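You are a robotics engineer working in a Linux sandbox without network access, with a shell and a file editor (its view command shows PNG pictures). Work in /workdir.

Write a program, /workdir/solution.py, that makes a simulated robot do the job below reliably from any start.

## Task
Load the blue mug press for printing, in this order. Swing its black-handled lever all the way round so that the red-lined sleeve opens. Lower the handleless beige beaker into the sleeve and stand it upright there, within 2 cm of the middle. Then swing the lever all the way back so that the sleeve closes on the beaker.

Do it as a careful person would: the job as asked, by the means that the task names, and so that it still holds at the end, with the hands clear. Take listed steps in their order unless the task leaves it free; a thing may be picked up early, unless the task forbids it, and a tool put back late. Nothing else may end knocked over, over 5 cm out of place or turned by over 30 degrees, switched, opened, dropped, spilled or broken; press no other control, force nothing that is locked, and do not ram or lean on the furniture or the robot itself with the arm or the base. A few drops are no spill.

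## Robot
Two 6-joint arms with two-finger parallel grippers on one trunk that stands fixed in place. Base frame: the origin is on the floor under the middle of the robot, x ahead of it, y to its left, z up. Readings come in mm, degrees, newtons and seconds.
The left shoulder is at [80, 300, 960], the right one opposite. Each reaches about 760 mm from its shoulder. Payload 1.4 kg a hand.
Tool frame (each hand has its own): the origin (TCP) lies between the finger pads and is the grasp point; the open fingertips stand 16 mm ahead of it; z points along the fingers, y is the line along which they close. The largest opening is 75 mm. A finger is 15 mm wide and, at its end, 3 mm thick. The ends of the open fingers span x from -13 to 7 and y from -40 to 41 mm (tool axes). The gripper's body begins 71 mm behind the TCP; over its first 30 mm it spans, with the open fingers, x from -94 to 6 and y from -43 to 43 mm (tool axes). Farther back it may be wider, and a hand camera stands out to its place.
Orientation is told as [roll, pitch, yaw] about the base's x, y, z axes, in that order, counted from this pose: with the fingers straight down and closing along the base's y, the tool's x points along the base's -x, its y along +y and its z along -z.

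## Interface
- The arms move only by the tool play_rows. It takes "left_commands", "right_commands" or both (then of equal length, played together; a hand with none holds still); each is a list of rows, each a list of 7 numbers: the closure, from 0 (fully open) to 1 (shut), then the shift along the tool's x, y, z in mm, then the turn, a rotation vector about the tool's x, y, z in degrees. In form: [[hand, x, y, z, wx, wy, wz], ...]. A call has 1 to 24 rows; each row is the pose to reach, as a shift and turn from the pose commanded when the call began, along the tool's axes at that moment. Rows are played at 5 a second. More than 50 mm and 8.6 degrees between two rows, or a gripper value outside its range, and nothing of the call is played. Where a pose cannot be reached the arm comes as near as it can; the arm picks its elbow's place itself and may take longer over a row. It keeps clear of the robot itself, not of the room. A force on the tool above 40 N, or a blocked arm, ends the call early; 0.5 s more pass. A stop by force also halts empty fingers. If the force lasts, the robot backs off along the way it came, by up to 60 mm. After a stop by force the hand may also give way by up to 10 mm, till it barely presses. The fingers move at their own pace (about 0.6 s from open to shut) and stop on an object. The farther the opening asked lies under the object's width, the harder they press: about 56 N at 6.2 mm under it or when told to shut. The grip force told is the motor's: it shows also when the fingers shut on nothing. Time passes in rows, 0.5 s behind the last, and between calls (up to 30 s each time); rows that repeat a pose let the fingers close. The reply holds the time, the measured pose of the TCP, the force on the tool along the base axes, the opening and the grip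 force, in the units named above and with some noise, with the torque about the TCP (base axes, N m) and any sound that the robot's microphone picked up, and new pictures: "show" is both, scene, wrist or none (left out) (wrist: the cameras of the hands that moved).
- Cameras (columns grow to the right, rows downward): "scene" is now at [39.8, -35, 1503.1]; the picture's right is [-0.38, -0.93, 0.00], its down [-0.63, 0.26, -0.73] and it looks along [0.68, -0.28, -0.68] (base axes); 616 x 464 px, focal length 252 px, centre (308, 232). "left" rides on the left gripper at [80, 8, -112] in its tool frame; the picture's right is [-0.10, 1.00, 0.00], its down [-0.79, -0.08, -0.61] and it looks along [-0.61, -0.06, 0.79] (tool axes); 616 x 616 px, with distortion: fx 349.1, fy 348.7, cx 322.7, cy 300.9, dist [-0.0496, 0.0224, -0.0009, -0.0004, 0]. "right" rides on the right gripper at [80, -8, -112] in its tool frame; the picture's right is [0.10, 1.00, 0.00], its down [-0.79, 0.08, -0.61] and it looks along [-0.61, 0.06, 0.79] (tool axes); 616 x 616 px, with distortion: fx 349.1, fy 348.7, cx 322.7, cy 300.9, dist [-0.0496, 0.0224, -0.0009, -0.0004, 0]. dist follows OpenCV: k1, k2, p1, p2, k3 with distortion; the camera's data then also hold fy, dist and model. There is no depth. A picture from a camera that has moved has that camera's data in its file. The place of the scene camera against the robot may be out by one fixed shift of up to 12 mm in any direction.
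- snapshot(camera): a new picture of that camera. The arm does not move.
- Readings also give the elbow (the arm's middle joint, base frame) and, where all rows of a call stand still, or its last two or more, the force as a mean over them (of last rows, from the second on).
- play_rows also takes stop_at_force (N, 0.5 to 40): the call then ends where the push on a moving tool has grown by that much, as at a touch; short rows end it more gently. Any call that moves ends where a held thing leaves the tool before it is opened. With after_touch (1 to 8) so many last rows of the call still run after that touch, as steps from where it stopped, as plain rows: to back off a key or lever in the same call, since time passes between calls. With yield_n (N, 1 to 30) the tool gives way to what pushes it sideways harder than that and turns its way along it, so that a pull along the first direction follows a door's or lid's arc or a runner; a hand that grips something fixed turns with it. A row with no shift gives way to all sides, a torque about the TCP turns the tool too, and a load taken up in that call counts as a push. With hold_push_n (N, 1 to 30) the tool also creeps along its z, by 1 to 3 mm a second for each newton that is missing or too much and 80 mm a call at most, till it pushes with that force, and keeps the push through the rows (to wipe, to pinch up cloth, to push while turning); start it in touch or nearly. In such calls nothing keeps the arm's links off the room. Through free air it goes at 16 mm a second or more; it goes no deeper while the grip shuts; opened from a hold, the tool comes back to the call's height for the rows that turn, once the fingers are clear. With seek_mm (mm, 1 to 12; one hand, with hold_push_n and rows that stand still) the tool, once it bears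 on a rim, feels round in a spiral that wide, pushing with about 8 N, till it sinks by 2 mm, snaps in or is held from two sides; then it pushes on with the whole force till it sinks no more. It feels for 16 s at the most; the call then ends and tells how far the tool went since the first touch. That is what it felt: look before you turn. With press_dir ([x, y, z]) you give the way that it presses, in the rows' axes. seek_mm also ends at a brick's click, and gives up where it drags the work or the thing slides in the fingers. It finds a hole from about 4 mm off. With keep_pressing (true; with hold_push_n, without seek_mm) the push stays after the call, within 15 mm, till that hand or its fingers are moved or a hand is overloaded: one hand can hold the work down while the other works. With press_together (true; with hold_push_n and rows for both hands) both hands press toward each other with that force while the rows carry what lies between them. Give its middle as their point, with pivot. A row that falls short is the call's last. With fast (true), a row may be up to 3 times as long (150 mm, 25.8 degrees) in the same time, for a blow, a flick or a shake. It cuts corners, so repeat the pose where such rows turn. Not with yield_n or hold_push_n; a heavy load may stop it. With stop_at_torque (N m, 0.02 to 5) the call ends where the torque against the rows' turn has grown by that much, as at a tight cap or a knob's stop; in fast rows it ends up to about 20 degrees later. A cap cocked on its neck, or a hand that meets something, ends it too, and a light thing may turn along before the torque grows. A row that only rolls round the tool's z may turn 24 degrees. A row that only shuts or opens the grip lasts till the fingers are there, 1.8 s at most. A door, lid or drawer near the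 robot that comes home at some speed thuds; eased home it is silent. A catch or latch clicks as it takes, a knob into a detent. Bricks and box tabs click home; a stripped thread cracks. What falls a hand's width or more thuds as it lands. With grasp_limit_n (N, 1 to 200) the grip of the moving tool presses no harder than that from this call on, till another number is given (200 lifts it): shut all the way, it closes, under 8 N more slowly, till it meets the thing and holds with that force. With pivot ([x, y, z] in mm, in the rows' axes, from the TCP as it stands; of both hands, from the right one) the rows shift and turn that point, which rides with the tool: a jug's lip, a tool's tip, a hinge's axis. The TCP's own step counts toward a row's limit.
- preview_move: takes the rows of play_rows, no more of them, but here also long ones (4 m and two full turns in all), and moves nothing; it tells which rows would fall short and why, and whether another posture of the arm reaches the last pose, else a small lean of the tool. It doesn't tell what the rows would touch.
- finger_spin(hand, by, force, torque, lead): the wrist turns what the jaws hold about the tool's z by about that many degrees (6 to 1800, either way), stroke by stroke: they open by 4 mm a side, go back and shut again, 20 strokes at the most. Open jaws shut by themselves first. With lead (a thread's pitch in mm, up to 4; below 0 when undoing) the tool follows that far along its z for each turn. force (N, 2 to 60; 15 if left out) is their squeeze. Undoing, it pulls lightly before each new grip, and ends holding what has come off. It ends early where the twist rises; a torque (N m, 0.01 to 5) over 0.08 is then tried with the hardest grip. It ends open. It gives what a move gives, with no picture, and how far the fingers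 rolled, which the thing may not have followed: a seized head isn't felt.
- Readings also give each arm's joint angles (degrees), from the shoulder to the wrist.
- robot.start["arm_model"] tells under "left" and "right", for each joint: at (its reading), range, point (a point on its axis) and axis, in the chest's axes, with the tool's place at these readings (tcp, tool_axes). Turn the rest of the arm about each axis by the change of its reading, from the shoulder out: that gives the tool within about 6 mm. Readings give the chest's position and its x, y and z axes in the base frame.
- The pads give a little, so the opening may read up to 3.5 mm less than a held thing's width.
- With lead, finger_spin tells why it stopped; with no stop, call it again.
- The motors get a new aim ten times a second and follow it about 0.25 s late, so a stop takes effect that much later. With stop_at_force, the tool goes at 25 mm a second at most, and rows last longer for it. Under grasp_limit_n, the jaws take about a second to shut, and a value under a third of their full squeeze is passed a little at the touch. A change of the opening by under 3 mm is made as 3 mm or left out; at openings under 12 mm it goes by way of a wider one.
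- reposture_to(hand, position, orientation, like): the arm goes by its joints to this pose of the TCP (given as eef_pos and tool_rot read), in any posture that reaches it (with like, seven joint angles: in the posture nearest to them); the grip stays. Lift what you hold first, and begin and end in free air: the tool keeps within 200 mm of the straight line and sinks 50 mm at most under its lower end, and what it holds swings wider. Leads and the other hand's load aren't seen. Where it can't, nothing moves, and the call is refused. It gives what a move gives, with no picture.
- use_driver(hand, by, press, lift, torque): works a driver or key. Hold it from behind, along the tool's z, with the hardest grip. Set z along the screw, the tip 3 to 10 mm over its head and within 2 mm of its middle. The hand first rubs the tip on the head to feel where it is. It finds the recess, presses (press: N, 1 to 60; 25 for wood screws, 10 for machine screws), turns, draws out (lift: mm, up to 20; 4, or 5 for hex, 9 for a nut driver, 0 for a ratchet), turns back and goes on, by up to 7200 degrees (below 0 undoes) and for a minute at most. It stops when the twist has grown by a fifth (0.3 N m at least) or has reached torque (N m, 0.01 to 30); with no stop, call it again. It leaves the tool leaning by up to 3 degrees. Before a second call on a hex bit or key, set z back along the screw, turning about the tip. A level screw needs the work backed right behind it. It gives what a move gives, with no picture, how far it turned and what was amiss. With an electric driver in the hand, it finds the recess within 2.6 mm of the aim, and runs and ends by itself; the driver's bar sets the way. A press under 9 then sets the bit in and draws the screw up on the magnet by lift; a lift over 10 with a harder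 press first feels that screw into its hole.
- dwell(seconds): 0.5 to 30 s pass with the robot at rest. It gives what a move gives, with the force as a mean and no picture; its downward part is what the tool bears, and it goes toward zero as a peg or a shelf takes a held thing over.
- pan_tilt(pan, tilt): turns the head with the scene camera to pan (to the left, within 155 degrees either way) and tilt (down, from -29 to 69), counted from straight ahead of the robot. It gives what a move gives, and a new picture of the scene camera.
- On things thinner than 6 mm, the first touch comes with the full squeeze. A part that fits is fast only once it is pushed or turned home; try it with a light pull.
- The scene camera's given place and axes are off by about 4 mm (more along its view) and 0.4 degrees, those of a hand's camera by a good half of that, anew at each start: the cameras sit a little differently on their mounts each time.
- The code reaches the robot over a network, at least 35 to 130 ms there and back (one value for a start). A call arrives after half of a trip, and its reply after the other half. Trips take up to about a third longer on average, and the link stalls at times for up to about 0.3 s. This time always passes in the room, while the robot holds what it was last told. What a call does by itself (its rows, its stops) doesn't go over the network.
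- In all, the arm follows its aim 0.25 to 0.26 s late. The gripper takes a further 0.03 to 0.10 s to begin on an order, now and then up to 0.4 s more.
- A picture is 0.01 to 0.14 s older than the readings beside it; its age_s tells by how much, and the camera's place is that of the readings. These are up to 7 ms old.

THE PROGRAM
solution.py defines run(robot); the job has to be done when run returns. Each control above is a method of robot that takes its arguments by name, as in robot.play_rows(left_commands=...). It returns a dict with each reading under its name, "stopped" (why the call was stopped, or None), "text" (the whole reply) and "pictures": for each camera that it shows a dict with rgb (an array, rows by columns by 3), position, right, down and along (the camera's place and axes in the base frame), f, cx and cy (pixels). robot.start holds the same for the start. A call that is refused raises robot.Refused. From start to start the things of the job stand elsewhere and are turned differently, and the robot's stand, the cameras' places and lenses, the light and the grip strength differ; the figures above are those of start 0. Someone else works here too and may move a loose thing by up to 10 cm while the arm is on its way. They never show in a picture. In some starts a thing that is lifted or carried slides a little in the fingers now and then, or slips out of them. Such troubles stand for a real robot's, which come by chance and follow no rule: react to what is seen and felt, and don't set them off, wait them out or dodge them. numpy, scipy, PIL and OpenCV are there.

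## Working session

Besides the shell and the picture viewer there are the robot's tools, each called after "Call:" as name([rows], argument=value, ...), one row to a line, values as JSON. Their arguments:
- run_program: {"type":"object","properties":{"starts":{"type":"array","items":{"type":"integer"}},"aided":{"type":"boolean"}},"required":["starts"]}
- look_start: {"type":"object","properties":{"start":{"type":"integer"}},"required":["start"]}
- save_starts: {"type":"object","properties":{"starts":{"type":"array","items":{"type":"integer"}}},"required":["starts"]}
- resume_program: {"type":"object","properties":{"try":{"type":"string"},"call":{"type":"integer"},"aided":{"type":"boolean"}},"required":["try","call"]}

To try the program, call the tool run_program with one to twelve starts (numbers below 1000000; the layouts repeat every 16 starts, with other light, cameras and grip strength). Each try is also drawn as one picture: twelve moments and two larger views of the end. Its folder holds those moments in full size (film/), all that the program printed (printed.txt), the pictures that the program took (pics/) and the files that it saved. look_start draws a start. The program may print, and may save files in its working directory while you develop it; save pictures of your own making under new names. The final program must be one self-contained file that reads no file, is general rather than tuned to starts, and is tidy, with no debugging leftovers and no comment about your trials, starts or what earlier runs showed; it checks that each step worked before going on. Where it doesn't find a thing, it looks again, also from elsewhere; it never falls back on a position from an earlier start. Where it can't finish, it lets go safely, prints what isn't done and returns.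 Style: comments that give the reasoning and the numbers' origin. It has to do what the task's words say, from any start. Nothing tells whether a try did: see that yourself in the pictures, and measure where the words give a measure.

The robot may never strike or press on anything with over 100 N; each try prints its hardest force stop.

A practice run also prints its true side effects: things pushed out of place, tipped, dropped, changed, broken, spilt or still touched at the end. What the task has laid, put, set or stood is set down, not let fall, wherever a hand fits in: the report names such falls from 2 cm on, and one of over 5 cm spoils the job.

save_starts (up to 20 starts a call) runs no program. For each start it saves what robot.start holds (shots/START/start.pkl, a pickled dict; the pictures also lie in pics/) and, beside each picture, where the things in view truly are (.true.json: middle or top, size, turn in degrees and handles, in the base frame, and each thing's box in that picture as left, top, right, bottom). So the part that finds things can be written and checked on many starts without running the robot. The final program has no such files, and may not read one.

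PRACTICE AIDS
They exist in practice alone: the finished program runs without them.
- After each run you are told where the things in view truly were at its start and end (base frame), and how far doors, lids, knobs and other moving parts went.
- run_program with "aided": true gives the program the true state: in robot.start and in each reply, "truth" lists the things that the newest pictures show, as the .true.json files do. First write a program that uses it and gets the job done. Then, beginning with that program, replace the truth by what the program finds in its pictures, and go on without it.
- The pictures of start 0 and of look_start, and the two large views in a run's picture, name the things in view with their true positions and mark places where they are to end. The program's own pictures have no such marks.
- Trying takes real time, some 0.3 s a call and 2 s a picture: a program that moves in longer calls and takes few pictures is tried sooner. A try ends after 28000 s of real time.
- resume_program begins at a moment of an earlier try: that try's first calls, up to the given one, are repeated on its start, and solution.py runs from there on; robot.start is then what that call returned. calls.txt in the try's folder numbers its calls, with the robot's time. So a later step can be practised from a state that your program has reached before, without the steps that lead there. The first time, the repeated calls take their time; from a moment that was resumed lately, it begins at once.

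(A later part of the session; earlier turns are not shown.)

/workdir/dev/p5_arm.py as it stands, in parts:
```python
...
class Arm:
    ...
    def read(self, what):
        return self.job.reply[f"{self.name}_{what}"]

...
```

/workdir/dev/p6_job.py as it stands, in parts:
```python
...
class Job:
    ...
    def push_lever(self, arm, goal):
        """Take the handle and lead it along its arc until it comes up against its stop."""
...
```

```bash
cd /workdir; cat dev/p6_job.py
```

```text
# ---------------------------------------------------------------------------
# The job
# ---------------------------------------------------------------------------

STEPS = ("open the sleeve", "stand the beaker in the sleeve", "close the sleeve on it")

# Places for the beaker's foot, in the press frame.  It ends 1 mm behind the
# sleeve's middle: 5 mm clear of the fixed half, and near enough to it that the
# closing jaw doesn't tip it on the way there.
IN_SLEEVE = np.array([1.0, 0.0, CRADLE_Z])
OVER_SLEEVE = np.array([-25.0, -8.0, SLEEVE_TOP + 8])  # the open halves are both 17 mm off
BESIDE_PRESS = np.array([-100.0, -160.0, 0.0])         # by the base plate's free front corner

# Where a hand's camera is aimed to see plate, sleeve and handle; each from a different side.
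PRESS_VIEWS = np.array([[-25.0, 15, 70], [-25, -25, 90], [-45, 45, 80]])

LOW = 24.0   # carrying height: clear of the bench, and a beaker that slips lands standing
SAG = 14.0   # the loaded hand has to be asked this much higher
FINGERTIP = np.array([6.0, 0.0, 16.0])  # its lower corner, in tool axes
ON_HANDLE = np.array([6.0, 0.0, -8.0])  # the point of the pads that takes the handle

# Openings of the fingers.  On the way in, 12 to 14 mm stay free on either side.
AROUND_HANDLE = 52.0
AROUND_WALL = 28.0
EMPTY = 1.0  # they read 0 on nothing, and 2 to 3 on the wall because the pads give


def upright(place, azimuth):
    return pose(turn([0, 0, azimuth]), place)


def at_height(place, height):
    return np.r_[place[:2], height]


def near_sleeve(place):
    """Whether a beaker there stands between the sleeve's open halves."""
    return norm(place[:2] - OVER_SLEEVE[:2]) < 90


def facing(frame, azimuth):
    """The same round beaker, its frame spun about its axis so that x points along the azimuth."""
    side = np.cross(frame[:3, 2], heading(azimuth))
    side /= norm(side)
    return pose(np.c_[np.cross(side, frame[:3, 2]), side, frame[:3, 2]], frame[:3, 3])


def pinch(tilt, chord=33.0):
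    """Tool pose, in the beaker's frame, that takes its right wall with the fingers along x.

    The slanting inner finger lies along a chord of the wall, 33 mm from the
    axis.  It dips in as far as the chord's length allows, 21 mm at most: a
    longer chord would hold the pads away from the wall between its ends.
    """
    ahead = 11 * np.cos(np.radians(tilt))  # of the fingertip's upper corner
    dip = min(21.0, (chord - ahead) / np.tan(np.radians(tilt)))
    behind = dip * np.tan(np.radians(tilt))
    axes = hand_axes(0, tilt)
    return pose(axes, [(behind - ahead) / 2, -33, BEAKER_HEIGHT - dip] - axes @ FINGERTIP)


def pinch_depth(hold):
    """How far under the rim the fingertips are; hold is the beaker's pose in tool axes."""
    return BEAKER_HEIGHT - apply(inv(hold), FINGERTIP)[2]


class Job:
    def __init__(self, robot):
        self.robot, self.reply = robot, robot.start
        self.press = None      # its pose in the base frame
        self.lever = 0.0       # degrees open
        self.beaker = None     # pose of its foot in the press frame
        self.slippery = False  # whether it has ever moved in the fingers
        self.to_do = STEPS
        self.left, self.right = self.arms = Arm(self, "left"), Arm(self, "right")

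    # Looking ----------------------------------------------------------------

    def scenery(self, lever=True, beaker=True):
        """What a picture should show.  The beaker, and a lever yet to be measured, only hide things."""
        parts = PRESS + placed(lever_pose(self.lever), LEVER, colours=lever)
        if beaker and self.beaker is not None:
            parts += placed(self.beaker, BEAKER, colours=False)
        return parts

    def park(self, arm):
        """Beside the trunk and over the bench's height, out of the head camera's way."""
        if not arm.parked:
            arm.travel(pose(hand_axes(10 * arm.side, 35), (320, 370 * arm.side, 1100)))
        arm.parked = True

    def head_picture(self, pan, tilt):
        self.reply = self.robot.pan_tilt(pan=pan, tilt=tilt)
        return Picture(self.reply["pictures"]["scene"])

    def survey(self):
        """Find the press with the head, looking round if it isn't straight ahead."""
        for arm in self.arms:  # the hands begin low, close to the bench's edge
            arm.glide([shifted(arm.command, (-50, 0, up)) for up in (40, 130)], rest=0)
            self.park(arm)
        for pan, tilt in ((0, 47), (15, 42), (-20, 42), (45, 40), (-50, 40)):
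            picture = self.head_picture(pan, tilt)
            self.press = find_press(picture)
            if self.press is not None:
                camera = inv(self.press) @ picture.stated_pose
                self.lever = find_lever(picture, camera) or 0.0
                self.beaker = find_beaker(picture, camera, self.scenery())
                return
        raise Trouble("the mug press is not to be seen")

    def view_from_hand(self, arm, place, distance=320.0):
        """A hand picture from high over everything, with the place just under the fingers."""
        azimuth = arm.bearing(place)
        for tilt in range(36, 80, 3):  # as steep as the arm reaches
            axes = hand_axes(azimuth, tilt)
            sight = axes @ [-0.25, 0, 0.97]  # passes 45 mm from the fingertips
            view = pose(axes, place - distance * sight - axes @ arm.mount[:3, 3])
            if arm.reaches(view):
                break
        arm.travel(arm.aim(view))
        return arm.look(self.scenery())

    def view_press(self, arm):
        """Look at the press, which also tells where this hand truly is."""
        for place in PRESS_VIEWS:
            picture = self.view_from_hand(arm, place)
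            if picture.located:
                return picture
        raise Trouble(f"the {arm.name} hand's camera doesn't find the press")

    # The lever --------------------------------------------------------------

    def handle_grasp(self, arm, opened):
        """The fingers round the top of the handle, over the lever's steel arm and spring.

        They point along the robot's arm as far as they can while staying within
        35 degrees of the lever, so that it is pushed by a pad, not pulled by
        friction.  Angles past the stops lie straight on along the tangent.
        """
        within = np.clip(opened, 0, LEVER_TRAVEL)
        handle = apply(lever_pose(within), HANDLE_SHUT)
        inward = azimuth_of(PIVOT - handle)
        axes = hand_axes(inward + np.clip(arm.bearing(handle) - inward, -35, 35), 65)
        handle += np.radians(opened - within) * np.cross(handle - PIVOT, UP)
        return pose(axes, at_height(handle, HANDLE_TOP - 14) - axes @ ON_HANDLE)

    def before_handle(self, arm):
        """65 mm back from the grasp and 15 mm over it, where the camera sees the whole handle."""
        return self.handle_grasp(arm, self.lever) @ pose(place=(-15, 0, -65))

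    def lever_in_hand(self, arm):
        """The lever's angle by the place of the hand that holds it."""
        now, shut = apply(arm.tool(), ON_HANDLE) - PIVOT, HANDLE_SHUT - PIVOT
        return np.degrees(np.arctan2(np.cross(now, shut)[2], now[:2] @ shut[:2]))

    def see_lever(self, arm, picture):
        """Measure the lever's angle, near where it was if it is there; look again if need be."""
        hiding = [] if self.beaker is None else placed(self.beaker, BEAKER)
        for place in (*PRESS_VIEWS, None):
            for around, doubt in ((self.lever, 4), (LEVER_TRAVEL / 2, 25)):
                opened = find_lever(picture, picture.camera, around, doubt, hiding)
                if opened is not None:
                    self.lever = opened
                    return
            if place is not None:
                picture = self.view_from_hand(arm, place)
        raise Trouble("the lever's handle is not to be seen")

    def face_handle(self, arm):
        """Stand before the handle with open fingers, and measure the lever from there."""
        arm.set_opening(AROUND_HANDLE)
        arm.move(self.before_handle(arm), step=25)
        self.see_lever(arm, arm.look(self.scenery(lever=False)))

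    def push_lever(self, arm, goal):
        """Take the handle and lead it along its arc until it comes up against its stop."""
        grasp = self.handle_grasp(arm, self.lever)
        arm.move(self.before_handle(arm), grasp, step=15)
        arm.approach(grasp, (0.8, 0.8), within=4)
        # A light grip lets the round handle turn between the pads.
        if arm.grip(0, grasp_limit_n=15) > HANDLE_RADIUS:
            way = np.sign(goal - self.lever)
            arc = np.linspace(self.lever, goal + 3 * way, int(abs(goal - self.lever) / 3) + 2)
            free = arm.move(*(self.handle_grasp(arm, angle) for angle in arc[1:]), step=10)
            # The soft arm trails by 4 to 8 degrees and the jaw's spring takes about
            # 10 N, so lead on until the lever stands still under 16 N.
            for past in range(8, 25, 4) if free else ():
                before = self.lever_in_hand(arm)
                if not arm.move(self.handle_grasp(arm, goal + past * way), step=10):
                    break
                stands = way * (self.lever_in_hand(arm) - before) < 1
                if stands and past >= 12 and norm(arm.read("wrist_force")[:2]) > 16:
                    break
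            # Ease off, or the hand would spring on when the fingers open.
            arm.move(self.handle_grasp(arm, self.lever_in_hand(arm) + 1.5 * way), step=10)
            self.lever = np.clip(self.lever_in_hand(arm), 0, LEVER_TRAVEL)
        arm.grip(AROUND_HANDLE)

    def swing_lever(self, goal):
        """Swing the lever to the stop at that angle, and see that it is there; the arm that did it."""
        way = 1 if goal else -1
        able = [arm for past in (24, 16, 8) for arm in self.arms
                if all(arm.reaches(self.handle_grasp(arm, angle))
                       for angle in (0, LEVER_TRAVEL / 2, LEVER_TRAVEL, goal + past * way))]
        if not able:
            raise Trouble("neither arm reaches the lever")
        arm = able[0]
        self.see_lever(arm, self.view_press(arm))
        self.face_handle(arm)
        for _ in range(4):
            before = self.lever
            self.push_lever(arm, goal)
            self.face_handle(arm)
            # The pictures are good to about a degree; where they say a little
            # more, a second push that moves nothing shows that it is the stop.
            short = abs(self.lever - goal)
            if short < 1.5 or (short < 3.5 and abs(self.lever - before) < 1):
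                return arm
        raise Trouble(f"the lever stays {short:.0f} degrees short of its stop")

    # Finding the beaker and planning its way --------------------------------

    def locate_beaker(self):
        """Find the beaker afresh: with the head, then from either side with a hand."""
        self.beaker = None
        for arm in self.arms:
            self.park(arm)
        ahead = azimuth_of(self.press[:3, 3])
        for pan, tilt in ((ahead - 12, 47), (ahead - 28, 52), (ahead + 15, 45)):
            picture = self.head_picture(round(pan), tilt)
            self.beaker = find_beaker(picture, inv(self.press) @ picture.stated_pose, self.scenery())
            if self.beaker is not None:
                return
        for arm in (self.right, self.left):
            self.view_press(arm)
            picture = self.view_from_hand(arm, np.array([-50.0, 200 * arm.side, 60]), 360)
            self.beaker = find_beaker(picture, picture.camera, self.scenery())
            self.park(arm)
            if self.beaker is not None:
                return
        raise Trouble("the beaker is nowhere seen standing")

    def see_beaker(self, arm, doubt, picture=None):
        """Correct the beaker's pose by a hand picture; False if it isn't where it was thought."""
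        picture = picture or arm.look(self.scenery())
        fit = fit_beaker(picture, picture.camera, self.beaker, doubt, self.scenery(beaker=False))
        if fit:  # what is measured well is its pose against the hand
            self.beaker = arm.tool() @ arm.mount @ inv(picture.camera) @ fit.pose
        return fit is not None

    def stance(self, arm, place):
        """The upright beaker at a place, its x turned the way that this arm's fingers point there."""
        if near_sleeve(place):  # the fingers stand in its gap, and the camera clears the lever
            return upright(place, np.clip(arm.bearing(place), -10, 10))
        return upright(place, arm.bearing(place) - 13)  # a hand at the right wall reaches farthest so

    def route(self, goal):
        """The legs of a carry, one by one: places for the beaker's foot, and the mm a row to go there.

        It travels low, drawn out to the bench's free front first.  Only at the
        press is it raised, in one short sweep over the sleeve and down into it.
        A beaker that has already moved in the fingers isn't trusted to that
        height: it comes in through the sleeve's open side and is lowered there.
        """
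        place = self.beaker[:3, 3]
        yield [place + (LOW + SAG) * UP], 8  # here the arm takes up the load
        if goal is BESIDE_PRESS or place[1] < BESIDE_PRESS[1] - 20:
            yield [np.array([min(place[0], -60), place[1], LOW]), at_height(BESIDE_PRESS, LOW)], 15
            place = BESIDE_PRESS
        if goal is BESIDE_PRESS:
            return
        away = at_height(place - OVER_SLEEVE, 0)
        # Seen from OVER_SLEEVE, the gap between the open halves lies from 225 to 265 degrees.
        gate = OVER_SLEEVE + min(100, norm(away)) * heading(np.clip(azimuth_of(away) % 360, 225, 265))
        inside = at_height(0.7 * OVER_SLEEVE, CRADLE_Z + 18)
        if norm(away) < 40:  # it stands in the sleeve already
            pass
        elif place[1] > 20:  # the open lever is in between
            yield [at_height(point, HANDLE_TOP + LOW) for point in (place, OVER_SLEEVE)] + [inside], 28
        elif self.slippery:
            yield [at_height(point, CRADLE_Z + LOW + 4) for point in (place, gate, OVER_SLEEVE)], 20
        else:
            yield [at_height(place, 75), gate, OVER_SLEEVE, inside], 28
        yield [IN_SLEEVE + 14 * UP], 8

    def hand_for(self, arm, place, hold, most=16, elbow=25):
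        """Tool pose for the held beaker at a place, leaned back as far as the reach asks, or None."""
        for back in range(0, most + 1, 2):
            hand = self.stance(arm, place) @ pose(turn([0, -back, 0])) @ inv(hold)
            if arm.reaches(shifted(hand, SAG * UP), elbow):
                return hand
        return None

    def plan(self):
        """Arm, goal and hand tilt for the next carry; the steeper the hand, the deeper its pinch.

        What no arm brings to the sleeve with a good pinch is first stood beside the press.
        """
        start = self.beaker[:3, 3]
        choices = [(IN_SLEEVE, range(48, 63, 2)), (IN_SLEEVE, range(64, 75, 2))]
        if norm(start - BESIDE_PRESS) > 30 and start[1] < 20:
            choices.insert(1, (BESIDE_PRESS, range(48, 75, 2)))
        for goal, tilts in choices:
            # (place, lean allowed, least bend of the elbow): the beaker is taken and
            # put down upright, with a well bent arm; on the way it may lean.
            needs = [(goal + 14 * UP, 0, 46), (start, 0, 42)]
            needs += [(place, 10, 25) for places, _ in self.route(goal) for place in places]
            for tilt in tilts:
                for arm in (self.right, self.left):
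                    if all(self.hand_for(arm, place, inv(pinch(tilt)), most, elbow) is not None
                           for place, most, elbow in needs):
                        return arm, goal, tilt
        raise Trouble("neither arm reaches the beaker")

    # Handling the beaker ----------------------------------------------------

    def shut_on_wall(self, arm, azimuth, grasp):
        """Bring the open fingers down astride the wall and shut them; their opening then, or 0."""
        def hand():
            return facing(self.beaker, azimuth) @ grasp

        arm.approach(shifted(hand(), UP), (0.5, 0.6, 0.7, 0.8, 0.8, 0.8))
        if not self.see_beaker(arm, spread(1.5, 1.5, 4, 4, 3)):
            return 0.0
        if norm(hand()[:3, 3] - arm.tool()[:3, 3]) > (AROUND_WALL - BEAKER_WALL) / 2:
            return 0.0  # the wall isn't between the fingers
        arm.approach(hand(), (0.8, 0.8))
        return arm.grip(0, grasp_limit_n=200)

    def take_beaker(self, arm, tilt):
        """Pinch the beaker's wall, looking on the way because it may have been moved."""
        azimuth = azimuth_of(self.stance(arm, self.beaker[:3, 3])[:3, 0])
        shallow = pinch(tilt, chord=21)

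        def over(higher, back=0.0, turned=0.0):
            hand = facing(self.beaker, azimuth + turned) @ shallow
            return shifted(hand, higher * UP - back * heading(azimuth))

        arm.set_opening(AROUND_WALL)
        arm.travel(arm.aim(over(55, back=60)))
        if not self.see_beaker(arm, spread(1.5, 1.5, 8, 8, 5)):
            return False
        arm.move(over(26), step=20)
        if not self.see_beaker(arm, spread(1.5, 1.5, 4, 4, 3)):
            return False
        arm.approach(over(26), (0.8, 0.8), within=6)
        # A first, shallow pinch turns the beaker until its wall lies flat between
        # the pads.  Fingers that stay wider apart than the wall is thick are
        # wedged on it and would creep; they lie flat a little farther round.
        width = self.shut_on_wall(arm, azimuth, shallow)
        for farther in () if near_sleeve(self.beaker[:3, 3]) else (27, 15):
            if width < BEAKER_WALL + 2 or not arm.reaches(over(0, turned=farther)):
                break
            azimuth += farther
            arm.grip(AROUND_WALL)
            arm.approach(over(0), (1,))
            width = self.shut_on_wall(arm, azimuth, shallow)
        arm.grip(AROUND_WALL)
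        if self.see_beaker(arm, spread(1.5, 1.5, 6, 6, 3)):
            arm.loaded = self.shut_on_wall(arm, azimuth, pinch(tilt)) > EMPTY
        return arm.loaded

    def still_holds(self, arm, hold):
        """Whether the fingers still feel the wall; if so, see how the beaker now sits in them."""
        self.beaker = arm.tool() @ hold
        if arm.read("grip_width") <= EMPTY:
            self.slippery = True
            return False
        picture = arm.look(self.scenery())
        if not self.see_beaker(arm, spread(3, 3, 3, 3, 3), picture):
            self.see_beaker(arm, spread(10, 10, 8, 8, 8), picture)
        # Taking up the weight changes the pinch's depth by 3 mm at most; more is a slide.
        self.slippery |= pinch_depth(hold) - pinch_depth(inv(arm.tool()) @ self.beaker) > 3.5
        return True

    def below(self):
        """The beaker upright on the bench or the base plate, straight under where it is."""
        foot = self.beaker[:3, 3]
        return upright(at_height(foot, floor_at(foot)), azimuth_of(self.beaker[:3, 0]))

    def set_down(self, arm, target):
        """Lower the beaker in small steps, steering it to the target, until it no longer sinks.

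        The force reading is mostly friction, so the touch is told by the hand's height.
        """
        hold = inv(arm.tool()) @ self.beaker
        heights = [self.beaker[2, 3] - target[2, 3]]
        for _ in range(30):
            above = heights[-1]
            steer = 0.5 * change_between(arm.tool(), target @ inv(hold)) * (above > 5)
            arm.shift(np.r_[np.clip(steer[:3], -1, 1), np.clip(steer[3:5], -4, 4), -3 if above < 20 else -6])
            self.beaker = arm.tool() @ hold
            heights.append(self.beaker[2, 3] - target[2, 3])
            if arm.read("grip_width") <= EMPTY:
                return False
            if len(heights) > 3 and heights[-4] - heights[-1] < 2 and above < 14:
                return True
        return False

    def carry(self, arm, goal):
        """Bring the beaker to the goal and set it down.  False if it has to be taken anew."""
        self.beaker = facing(self.beaker, azimuth_of(arm.tool()[:3, 2]))
        for places, step in self.route(goal):
            hold = inv(arm.tool()) @ self.beaker
            hands = [self.hand_for(arm, place, hold) for place in places]
            # What has slid to the last 9 mm of the fingers is taken afresh before it goes to the press.
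            entering = near_sleeve(places[-1]) and not near_sleeve(self.beaker[:3, 3])
            if any(hand is None for hand in hands) or (entering and self.slippery and pinch_depth(hold) < 9):
                self.set_down(arm, self.below())
                return False
            arm.follow(*hands, step=step)
            if not self.still_holds(arm, hold):
                return False
        return self.set_down(arm, self.stance(arm, goal))

    def let_go(self, arm):
        """Open the fingers a little and draw them out of the beaker, as straight up as the arm reaches."""
        arm.grip(22)
        back = -heading(azimuth_of(arm.command[:3, 2]))
        for drawn in (0, 15, 30, 45):
            risen = shifted(arm.command, 28 * UP + drawn * back)  # 7 mm more than the deepest pinch
            if arm.solve(risen)[1]:
                break
        arm.glide([risen, shifted(risen, 30 * UP + 35 * back)], step=10)

    def beaker_stands(self, arm):
        """Whether the beaker is seen upright in the sleeve, well within the 2 cm asked."""
        for place in PRESS_VIEWS:
            self.beaker = pose(place=IN_SLEEVE)
            picture = self.view_from_hand(arm, place)
            if picture.located and self.see_beaker(arm, spread(2, 2, 5, 5, 2), picture):
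                return norm(self.beaker[:2, 3]) < 14 and lean(self.beaker) < 8
        return False

    def load_beaker(self):
        """Take and carry the beaker; anew whenever it was moved, slipped or had to be put down."""
        for _ in range(10):
            self.locate_beaker()
            arm, goal, tilt = self.plan()
            if not arm.measured:
                self.view_press(arm)
            put_down = self.take_beaker(arm, tilt) and self.carry(arm, goal)
            self.let_go(arm)
            if put_down and goal is IN_SLEEVE and self.beaker_stands(arm):
                self.park(arm)
                return
        raise Trouble("the beaker doesn't come to stand in the sleeve")

    # The whole --------------------------------------------------------------

    def work(self):
        """The three steps; once more if the closed sleeve doesn't hold the beaker as asked."""
        self.survey()
        for _ in range(2):
            self.to_do = STEPS
            self.swing_lever(LEVER_TRAVEL)
            self.to_do = STEPS[1:]
            self.load_beaker()
            self.to_do = STEPS[2:]
            arm = self.swing_lever(0.0)
            if self.beaker_stands(arm):
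                return
        self.to_do = STEPS[1:]
        raise Trouble("the beaker isn't seen upright in the closed sleeve")

    def withdraw(self):
        """Put down or let go of what a hand still holds, and take both hands away."""
        for arm in self.arms:
            if arm.loaded:
                self.set_down(arm, self.below())
            if arm.closure == 1:
                self.let_go(arm)
            self.park(arm)


def run(robot):
    job = Job(robot)
    try:
        job.work()
        print(f"Done: the beaker stands in the closed sleeve, {norm(job.beaker[:2, 3]):.0f} mm from its middle.")
    except (Trouble, robot.Refused) as trouble:
        print(f"Not done: {', '.join(job.to_do)} ({trouble}).")
    try:
        job.withdraw()
    except robot.Refused as refusal:
        print(f"Not done: take the hands away ({refusal}).")
```

```bash
cd /workdir/dev; python3 - <<'E'
p='p6_job.py'
s=open(p).read()
s=s.replace('''    def push_lever(self, arm, goal):
''','''    def push_lever(self, arm, goal, way):
''')
s=s.replace('''            way = np.sign(goal - self.lever)
''','')
s=s.replace("self.push_lever(arm, goal)\n","self.push_lever(arm, goal, way)\n")
s=s.replace('''            # The pictures are good to about a degree; where they say a little
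            # more, a second push that moves nothing shows that it is the stop.
            short = abs(self.lever - goal)
''','''            # The pictures are good to a degree or two; where they say a little
            # more, a second push that moves nothing shows that it is the stop.
            short = way * (goal - self.lever)
''')
open(p,'w').write(s)
E
grep -n "push_lever" *.py; grep -n "DEBUG" p[0-6]*.py; cat p0_head.py p1_base.py p2_shapes.py
```

```text
p6_job.py:176:    def push_lever(self, arm, goal, way):
p6_job.py:212:            self.push_lever(arm, goal, way)
solution_011.py:864:    def push_lever(self, arm, goal):
solution_011.py:896:            self.push_lever(arm, goal)
p4_find.py:116:DEBUG = []
"""Load the mug press: open its sleeve, stand the beaker in it, and close it again.

The cameras give no depth and the hands are not where the motors read them, so
every pose comes from fitting known outlines to pictures: the press is the
landmark for the hands, and lever and beaker are measured against the hand that
takes them.  The beaker is wider than the gripper opens and is carried by its wall.
"""
from collections import namedtuple

import cv2
import numpy as np
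from scipy.ndimage import map_coordinates
from scipy.spatial.transform import Rotation

# ---------------------------------------------------------------------------
# Poses: 4 x 4 matrices, in mm and degrees
# ---------------------------------------------------------------------------

inv = np.linalg.inv
norm = np.linalg.norm
UP = np.array([0.0, 0.0, 1.0])
FINGERS_DOWN = np.diag([-1.0, 1.0, -1.0])  # tool axes at roll = pitch = yaw = 0


def turn(rotvec):
    return cv2.Rodrigues(np.radians(np.asarray(rotvec, float)))[0]


def turn_vector(rotation):
    return Rotation.from_matrix(rotation).as_rotvec(degrees=True)


def pose(rotation=np.eye(3), place=(0, 0, 0)):
    result = np.eye(4)
    result[:3, :3], result[:3, 3] = rotation, place
    return result


def apply(frame, points):
    return np.asarray(points, float) @ frame[:3, :3].T + frame[:3, 3]


def nudged(frame, change):
    """The frame turned about its own origin by change[:3], then shifted by change[3:]."""
    return pose(turn(change[:3]) @ frame[:3, :3], frame[:3, 3] + change[3:])


def shifted(frame, shift):
    return pose(frame[:3, :3], frame[:3, 3] + shift)


def change_between(first, second):
    """The change that nudges the first frame into the second."""
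    return np.r_[turn_vector(second[:3, :3] @ first[:3, :3].T), second[:3, 3] - first[:3, 3]]


def heading(azimuth):
    return np.array([np.cos(np.radians(azimuth)), np.sin(np.radians(azimuth)), 0.0])


def azimuth_of(direction):
    return np.degrees(np.arctan2(direction[1], direction[0]))


def hand_axes(azimuth, tilt):
    """Fingers raised by tilt from straight down toward the azimuth, closing level."""
    return turn([0, 0, azimuth]) @ turn([0, -tilt, 0]) @ FINGERS_DOWN


def lean(frame):
    """Angle between the frame's z and the vertical."""
    return np.degrees(np.arccos(np.clip(frame[2, 2], -1, 1)))


def spread(*sigmas):
    """Covariance of independent errors."""
    return np.diag(np.square(np.array(sigmas, float)))


# ---------------------------------------------------------------------------
# Shapes.  Each part is convex and given as a cloud of surface points, so that
# its outline in a picture is the hull of their projections.  The dimensions
# were measured by fitting these shapes to close pictures from many sides.
#
# The press frame, in which the whole job is planned, has its origin on the
# bench under the middle of the sleeve, x toward the press's back and z up.
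# ---------------------------------------------------------------------------

CRADLE_Z = 24.0              # the sleeve's floor is the top of the base plate
SLEEVE_TOP = 112.0
PIVOT = np.array([-8.0, 64.0, 0.0])        # upright axis of lever and jaw
HANDLE_SHUT = np.array([-98.5, -22.5, 0.0])
HANDLE_RADIUS = 12.0
HANDLE_TOP = 131.0
LEVER_TRAVEL = 58.0          # clockwise, seen from above, from shut to open

BEAKER_HEIGHT = 106.0
BEAKER_RADIUS = 38.7         # at the rim: too wide for the 75 mm gripper
BEAKER_WALL = 4.0


def rounded_box(low, high, radius):
    steps = np.radians(np.linspace(0, 90, 7))
    octant = np.array([[np.cos(a) * np.cos(b), np.sin(a) * np.cos(b), np.sin(b)]
                       for a in steps for b in steps])
    middle, half = np.add(high, low) / 2, np.subtract(high, low) / 2 - radius
    return np.vstack([middle + (2 * np.array(corner) - 1) * (half + radius * octant)
                      for corner in np.ndindex(2, 2, 2)])


def turned_part(axis, profile, arc=(0, 360)):
    """Solid of revolution about an upright axis, from (height, radius) pairs."""
    ring = np.array([heading(a) for a in range(*arc, 6)])
    return np.vstack([np.add(axis, (0, 0, z)) + r * ring for z, r in profile])


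def lever_pose(opened):
    """Pose of the lever in the press frame, opened by so many degrees."""
    rotation = turn([0, 0, -opened])
    return pose(rotation, PIVOT - rotation @ PIVOT)


def floor_at(places):
    """Height of what a beaker stands on there: the press's base plate, or the bench."""
    return CRADLE_Z * ((np.abs(places[..., 1]) < 115) & (places[..., 0] > -90))


def placed(frame, parts, colours=True):
    return [(apply(frame, points), colour if colours else None) for points, colour in parts]


# A part is (points, colour); parts whose colour is None only hide others.
SLEEVE_WALL = [(z, r) for z in (CRADLE_Z, SLEEVE_TOP) for r in (44, 54)]
PRESS = [
    (rounded_box((-85, -110, 3.3), (155, 110, CRADLE_Z), 7), "blue"),
    (rounded_box((80.5, -100, CRADLE_Z), (155.5, 100, 160), 7), "blue"),
    (np.array([[80.3, y, z] for y in (-15, 75.2) for z in (125, 150.5)]), "dark"),  # display
    (turned_part((0, 0, 0), SLEEVE_WALL, (-52, 84)), None),             # the sleeve's fixed half
    (turned_part(PIVOT, [(CRADLE_Z, 8), (118, 17), (125, 17)]), None),  # post and cam
]
# The sleeve's front half, the jaw, swings with the lever; the two halves make
# one circle when the lever is 14 degrees short of shut.
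LEVER = [
    (turned_part(HANDLE_SHUT, [(49, 10), (51, 11.8), (129, 11.8), (HANDLE_TOP, 10)]), "dark"),
    (apply(lever_pose(-14), turned_part((0, 0, 0), SLEEVE_WALL, (100, 230))), None),
]
BEAKER = [(turned_part((0, 0, 0), [(0, 27), (27, 35.5), (BEAKER_HEIGHT, BEAKER_RADIUS)]), "beige")]


def hand_parts(opening):
    """Fingers, body and camera of a gripper in tool axes, as things that hide the view."""
    blade = np.array([[6, 0, 16], [6, 3, 16], [-5, 0, 16], [-5, 3, 16], [-60, 0, -38],
                      [6, 0, -60], [6, 31, -60], [-70, 0, -60], [-70, 31, -60]], float)
    fingers = [(blade + [0, opening / 2, 0]) * [1, side, 1] for side in (-1, 1)]
    body = rounded_box((-94, -45, -100), (8, 45, -58), 1)
    return [(points, None) for points in fingers + [body]]
```

```bash
cd /workdir/dev; cat p3_fit.py p4_find.py
```

```text
# ---------------------------------------------------------------------------
# Fitting outlines to pictures
# ---------------------------------------------------------------------------

class Picture:
    """One camera picture with its lens, and colour maps in which each kind of part is high."""

    def __init__(self, data):
        self.data = data
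        self.stated_pose = pose(
            Rotation.from_matrix(np.c_[data["right"], data["down"], data["along"]]).as_matrix(),
            data["position"])
        self.rgb = cv2.GaussianBlur(data["rgb"].astype(np.float32), (0, 0), 0.7)
        self.size = np.array(self.rgb.shape[1::-1])
        self.cover = []  # clouds, in camera axes, of what stands in the way
        red, green, blue = np.moveaxis(cv2.GaussianBlur(self.rgb, (0, 0), 0.7) + 4, 2, 0)
        # Logs of colour ratios hardly change with shade, and a colour cast only
        # offsets them.  The weight 0.42 makes wood, wall and white china alike,
        # and leaves the beaker about 0.08 above them all.
        self.warmth = np.log(green / blue)
        self.pink = np.log(red / green) - 0.42 * self.warmth
        brightest = self.rgb.max(axis=2)
        self.blue = np.clip((self.rgb[..., 2] - self.rgb[..., 0]) / (brightest + 20), -0.2, 0.4)
        # The maps are scaled so that a good edge is a step of about 1.  Seen at a
        # glancing angle the blue paint turns grey, but stays darker than the room.
        self.maps = {
            "blue": self.blue - 0.7 * np.log(self.rgb[..., 0] + 40),
            "dark": -1.4 * np.log(brightest + 20),
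        }
        self.brightness = brightest

    def learn_beige(self, pixels):
        """Make the map for the beaker from its colour, in this light, at these pixels."""
        pink, warmth, bright = (np.median(look_up(image, pixels))
                                for image in (self.pink, self.warmth, self.brightness))
        unlike = np.sqrt(np.square((self.pink - pink) / 0.065) + np.square((self.warmth - warmth) / 0.22)
                         + np.square(np.maximum(0.5 - self.brightness / bright, 0) / 0.15))
        self.maps["beige"] = 1 - np.clip(unlike, 0.2, 1.2)

    def project(self, points):
        data = self.data
        x, y = np.moveaxis(points[..., :2] / np.maximum(points[..., 2:], 10), -1, 0)
        if "dist" in data:
            k1, k2, p1, p2 = data["dist"][:4]
            r2 = np.minimum(x * x + y * y, 3.0)  # the lens model only holds inside the picture
            gain = 1 + k1 * r2 + k2 * r2 * r2
            x, y = (x * gain + 2 * p1 * x * y + p2 * (r2 + 2 * x * x),
                    y * gain + p1 * (r2 + 2 * y * y) + 2 * p2 * x * y)
        return np.stack([data["f"] * x + data["cx"], data.get("fy", data["f"]) * y + data["cy"]], -1)

    def ray(self, pixel):
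        """Direction of a pixel in camera axes, without the lens's slight distortion."""
        return np.r_[(np.subtract(pixel, (self.data["cx"], self.data["cy"]))) / self.data["f"], 1]


def look_up(image, pixels):
    return map_coordinates(image, [pixels[..., 1], pixels[..., 0]], order=1, mode="nearest")


def hull_of(points):
    """Corners of a cloud's outline (camera axes), counter-clockwise in x, y."""
    flat = points[:, :2] / np.maximum(points[:, 2:], 10)
    order = cv2.convexHull((1000 * flat).astype(np.float32), returnPoints=False).ravel()
    return points[order], flat[order]


def outward(tangents):
    return np.stack([tangents[:, 1], -tangents[:, 0]], 1) / (norm(tangents, axis=1)[:, None] + 1e-12)


class Outline:
    """Evenly spaced points on the visible outline of some parts, seen from a camera pose."""

    def __init__(self, picture, camera, parts, count=170):
        clouds = placed(inv(camera), parts) + [(points, None) for points in picture.cover]
        clouds = [(points, colour) for points, colour in clouds if points[:, 2].mean() > 20]
        hulls = [hull_of(points) for points, _ in clouds]
        sides = [np.roll(flat, -1, 0) - flat for _, flat in hulls]
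        focal = picture.data["f"]
        total = sum(norm(side, axis=1).sum() for side, cloud in zip(sides, clouds) if cloud[1])
        spacing = np.clip(total / count, 2 / focal, 10 / focal)
        found = [(np.zeros((0, 3)), np.zeros((0, 3)), np.zeros(0, "U8"))]
        for index, (_, colour) in enumerate(clouds):
            if colour is None:
                continue
            corners = hulls[index][0]
            way = np.r_[0, np.cumsum(norm(sides[index], axis=1))]
            at = np.arange(spacing / 2, min(way[-1], 12), spacing)
            side = np.searchsorted(way, at) - 1
            along = np.roll(corners, -1, 0)[side] - corners[side]
            points = corners[side] + along * ((at - way[side]) / np.diff(way)[side])[:, None]
            flat = points[:, :2] / np.maximum(points[:, 2:], 10)
            free = points[:, 2] > 20
            for other, (cloud, other_colour) in enumerate(clouds):
                # Hidden by what stands in front, and invisible against its own
                # colour.  A blue part can't hide the dark parts that it carries.
                if other == index or other_colour == "blue" != colour:
                    continue
                outside = ((flat[:, None] - hulls[other][1]) * outward(sides[other])).sum(2).max(1)
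                in_front = norm(cloud.mean(0)) < norm(points, axis=1)
                free &= (outside * focal > 3) | ~(in_front | (other_colour == colour))
            found.append((points[free], along[free], np.full(free.sum(), colour)))
        points, along, colours = (np.concatenate(column) for column in zip(*found))
        pixels = picture.project(points)
        inside = np.all((pixels > 3) & (pixels < picture.size - 4), axis=1)
        points, along = points[inside], along[inside]
        self.picture, self.colours, self.pixels = picture, colours[inside], pixels[inside]
        self.normals = outward(picture.project(points + along / norm(along, axis=1)[:, None]) - self.pixels)
        self.points = apply(camera, points)

    def pixels_from(self, camera):
        return self.picture.project(apply(inv(camera), self.points))

    def profiles(self, image, offsets, which=slice(None)):
        """The image across the outline, outward, averaged over 5 pixels along it."""
        normals = self.normals[which][:, None]
        across = self.pixels[which][:, None] + normals * offsets[:, None]
        along = normals[..., ::-1] * [1, -1]
        return sum(look_up(image, across + k * along) for k in (-1.7, 0, 1.7)) / 3

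    def edges(self, reach):
        """How far outward the true edge lies from each point (NaN where there is none)."""
        offsets = np.arange(-reach - 2, reach + 2.01, 0.5)
        step = np.zeros((len(self.pixels), len(offsets) - 6))
        for colour in set(self.colours):
            which = self.colours == colour
            profile = self.profiles(self.picture.maps[colour], offsets, which)
            step[which] = profile[:, :-6] - profile[:, 6:]  # the drop over 3 pixels
        offsets = offsets[3:-3]
        # The maps say which edge is the right one, but they are not linear in
        # the light; the steepest change of plain colour there says where it is.
        best = (np.minimum(step, 0.5) * (1 - 0.3 * np.abs(offsets) / reach) + 0.1 * step).argmax(1)
        rows = np.arange(len(best))
        fine = np.arange(-reach - 1, reach + 1.01, 0.5)
        colour = np.stack([self.profiles(self.picture.rgb[..., c], fine) for c in range(3)], -1)
        slope = colour[:, 2:] - colour[:, :-2]
        slope = norm(slope - 0.6 * slope.mean(2, keepdims=True), axis=2)  # shading counts less
        peak = np.where(np.abs(offsets - offsets[best][:, None]) <= 1.5, slope, 0).argmax(1)
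        peak = np.clip(peak, 1, len(offsets) - 2)
        before, top, after = (slope[rows, peak + k] for k in (-1, 0, 1))
        between = 0.25 * (after - before) / np.maximum(2 * top - before - after, 1e-3)
        good = (step[rows, best] > 0.25) & (top >= before) & (top >= after)
        return np.where(good, offsets[peak] + between, np.nan)


def slopes_of(function, x):
    """The function's value at x and its derivatives, on a last axis."""
    value = function(x)
    return value, np.stack([(function(x + 0.01 * unit) - value) / 0.01 for unit in np.eye(len(x))], -1)


class Fit:
    """Numbers x that bring the outline of some parts onto the edges of a picture.

    camera_at(x) is the camera's pose in the parts' frame; mean and covariance
    are what is known of x beforehand.  Afterwards `seen` counts the outline
    points that should be visible, `agree` those that lie on an edge, and
    `information` is the picture's share of the inverse covariance of x.
    """

    def __init__(self, picture, parts, camera_at, mean, covariance):
        self.picture, self.parts, self.camera_at = picture, parts, camera_at
        self.mean, self.covariance = np.asarray(mean, float), covariance
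        tries = [self.refine(x) for x in self.candidates()]
        self.agree, self.seen, self.x, self.information = max(tries, key=lambda t: t[0] - 0.3 * t[1])
        self.share = self.agree / max(self.seen, 1)

    def candidates(self):
        """Starting points: the best of many draws from the prior, on blurred maps."""
        outline = Outline(self.picture, self.camera_at(self.mean), self.parts, 90)
        if len(outline.pixels) < 8:
            return [self.mean]
        _, slopes = slopes_of(lambda x: outline.pixels_from(self.camera_at(x)), self.mean)
        root = np.linalg.cholesky(self.covariance)
        doubt = np.sqrt(np.mean(np.square(slopes @ root).sum(2)))  # in pixels
        if doubt < 2:
            return [self.mean]
        width = np.clip(doubt / 6, 1.5, 4)
        maps = {c: cv2.GaussianBlur(self.picture.maps[c], (0, 0), width) for c in set(outline.colours)}

        def score(draws):
            pixels = outline.pixels + np.einsum("pij,dj->dpi", slopes @ root, draws)
            total = -0.1 * np.square(draws).sum(1)
            for colour, image in maps.items():
                which = outline.colours == colour
                across = width * outline.normals[which]
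                drop = look_up(image, pixels[:, which] - across) - look_up(image, pixels[:, which] + across)
                total += np.clip(drop, -0.2, 0.7).sum(1)
            return total

        random = np.random.default_rng(0)
        draws = 1.3 * random.standard_normal((3000, len(self.mean)))
        for scatter in (0.4, 0.2):
            best = draws[np.argsort(-score(draws))[:20]]
            draws = np.repeat(best, 50, 0) + scatter * random.standard_normal((1000, len(self.mean)))
        return [self.mean + root @ draw for draw in draws[np.argsort(-score(draws))[:3]]] + [self.mean]

    def refine(self, x):
        prior = inv(self.covariance)
        for reach in (10, 7, 4, 3, 2, 2):
            reach = min(reach, 5) if "dist" not in self.picture.data else reach
            outline = Outline(self.picture, self.camera_at(x), self.parts)
            offsets = outline.edges(reach) if len(outline.pixels) else np.zeros(0)
            found = ~np.isnan(offsets)

            def miss(x):
                moved = outline.pixels_from(self.camera_at(x)) - outline.pixels
                return ((moved * outline.normals).sum(1) - offsets)[found]

            for _ in range(3):
                error, slopes = slopes_of(miss, x)
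                # Wrong edges lose their weight; neighbours err alike, so each
                # counts as good to 1.5 pixels although they scatter by 0.3.
                weight = 1 / (1 + np.square(error / (0.35 * reach))) / 1.5 ** 2
                information = slopes.T @ (weight[:, None] * slopes)
                x = x - np.linalg.solve(information + prior,
                                        slopes.T @ (weight * error) + prior @ (x - self.mean))
        return int((np.abs(miss(x)) < 1.2).sum()), len(offsets), x, information


# ---------------------------------------------------------------------------
# Finding the press, its lever and the beaker
# ---------------------------------------------------------------------------

def find_press(picture):
    """Pose of the press in the base frame from a head picture, or None."""
    mask = cv2.morphologyEx((picture.blue > 0.2).astype(np.uint8), cv2.MORPH_CLOSE, np.ones((5, 5)))
    _, _, stats, middles = cv2.connectedComponentsWithStats(mask)
    camera = picture.stated_pose
    fits = []
    for blob in np.argsort(-stats[1:, cv2.CC_STAT_AREA])[:3] + 1:
        ray = camera[:3, :3] @ picture.ray(middles[blob])
        if stats[blob, cv2.CC_STAT_AREA] < 500 or ray[2] > -0.2:
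            continue
        for yaw in (0, -25, 25):
            # First guess: the blue's middle lies 50 mm over a bench of the usual
            # 900 mm.  The press's size in the picture then gives the real height.
            middle = camera[:3, 3] + ray * (950 - camera[2, 3]) / ray[2]
            guess = pose(turn([0, 0, yaw]), middle - 50 * heading(yaw) - [0, 0, 50])
            sight = ray / norm(ray)
            doubt = spread(0.3, 0.3, 8, 12, 12, 12)
            doubt[3:, 3:] += 50 ** 2 * np.outer(sight, sight)
            fit = Fit(picture, PRESS + LEVER[1:], lambda x: inv(nudged(guess, x)) @ camera, np.zeros(6), doubt)
            if fit.agree >= 50 and fit.share > 0.6:
                fits.append((fit.agree - 0.3 * fit.seen, nudged(guess, fit.x)))
    return max(fits, key=lambda f: f[0])[1] if fits else None


def find_lever(picture, camera, around=LEVER_TRAVEL / 2, doubt=25.0, hiding=()):
    """How many degrees the lever stands open, or None if its handle isn't seen."""
    def camera_at(x):
        return inv(lever_pose(x[0])) @ camera

    fits = []
    for start in np.arange(around - 1.4 * doubt, around + 1.4 * doubt + 0.1, min(doubt, 7)):
        parts = LEVER + placed(inv(lever_pose(start)), PRESS[3:] + list(hiding), colours=False)
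        fits.append(Fit(picture, parts, camera_at, [start], spread(3)))
    fit = max(fits, key=lambda f: f.agree - 0.3 * f.seen)
    return fit.x[0] if fit.agree >= 12 and fit.share > 0.55 else None


def beaker_candidates(picture, camera):
    """Places where a pinkish beaker would fit the picture, the likeliest first."""
    x, y = np.mgrid[-320:200:6.0, -560:560:6.0]
    feet = np.stack([x.ravel(), y.ravel(), 0 * x.ravel()], 1)
    feet[:, 2] = floor_at(feet)
    feet = feet[(feet[:, 2] == 0) | (feet[:, 0] < 45)]  # not where the press's housing stands
    ahead = (feet - camera[:3, 3]) * [1, 1, 0]
    ahead /= norm(ahead, axis=1)[:, None]
    side = np.cross(ahead, UP)

    def pixels(spots):  # (to the side, away from the camera, up), in mm from each foot
        return picture.project(apply(inv(camera), np.stack(
            [feet + s * side + a * ahead + z * UP for s, a, z in spots], 1)))

    inner = pixels([(s * r, 0, z) for s in (-1, 0, 1) for z, r in ((15, 20), (45, 27), (75, 28), (100, 28))]
                   + [(0, 24, 106), (0, -16, 4)])
    outer = pixels([(s * r, 0, z) for s in (-1, 1) for z, r in ((10, 43), (45, 49), (75, 50), (100, 51))]
                   + [(0, 56, 106), (0, -46, 0)])
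    lit = np.where(picture.brightness > 0.25 * np.percentile(picture.brightness, 80), picture.pink, -1)
    within, around = look_up(lit, inner), look_up(lit, outer)
    level = np.median(within, axis=1)[:, None]
    # Pinker than its surroundings, even within, and neither the red of the
    # machines nor the orange of the floor (0.25 or more over the picture's middle).
    score = (np.clip(level - around, -0.03, 0.06).mean(1)
             - np.minimum(np.abs(within - level), 0.1).mean(1))
    usual = np.median(picture.pink)
    score[(level[:, 0] > usual + 0.2) | (level[:, 0] < usual - 0.05)] = -1
    score[~np.all((inner > 0) & (inner < picture.size), axis=(1, 2))] = -1
    places = []
    while len(places) < 4 and score.max() > 0.015:
        places.append(feet[score.argmax()])
        score[norm(feet - places[-1], axis=1) < 50] = -1
    return places


def fit_beaker(picture, camera, guess, doubt, hiding=()):
    """The fit of the beaker near a guess, with its pose, or None if it isn't there.

    The five numbers fitted are its lean about x and y, and the shift of its rim.
    """
    rim = pose(place=(0, 0, BEAKER_HEIGHT))

    def beaker_at(x):
        return nudged(guess @ rim, np.r_[x[:2], 0, x[2:]]) @ inv(rim)

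    # The colour is taken where the guess has the beaker's wall and nothing hides it.
    wall = apply(inv(camera) @ guess, turned_part((0, 0, 0), [(z, 20) for z in range(25, 100, 10)])[::5])
    for cloud in picture.cover + [points for points, _ in placed(inv(camera), hiding)]:
        if 20 < cloud[:, 2].mean() and norm(cloud.mean(0)) < norm(wall.mean(0)) + 15 and len(wall):
            flat = hull_of(cloud)[1]
            offsets = (wall[:, :2] / np.maximum(wall[:, 2:], 10))[:, None] - flat
            clear = (offsets * outward(np.roll(flat, -1, 0) - flat)).sum(2).max(1) > 0
            wall = wall[clear] if clear.sum() >= 8 else wall
    pixels = picture.project(wall)
    pixels = pixels[np.all((pixels > 0) & (pixels < picture.size), axis=1) & (wall[:, 2] > 20)]
    if len(pixels) < 8:
        return None
    if np.median(look_up(picture.pink, pixels)) < np.median(picture.pink) + 0.03:
        return None  # the white mug has much the same outline
    picture.learn_beige(pixels)
    fit = Fit(picture, BEAKER + placed(inv(guess), hiding, colours=False),
              lambda x: inv(beaker_at(x)) @ camera, np.zeros(5), doubt)
    fit.pose = beaker_at(fit.x)
    return fit if fit.agree >= 20 and fit.share > 0.55 else None


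def find_beaker(picture, camera, press):
    """Pose of the beaker standing on the bench, on the press's plate or in its sleeve, or None."""
    feet = beaker_candidates(picture, camera) + [(0, 0, CRADLE_Z), (-20, 0, CRADLE_Z)]
    fits = [fit_beaker(picture, camera, pose(place=foot), spread(0.3, 0.3, 6, 6, 2), press) for foot in feet]
    fits = [fit for fit in fits if fit]
    return max(fits, key=lambda f: f.share).pose if fits else None

DEBUG = []
```

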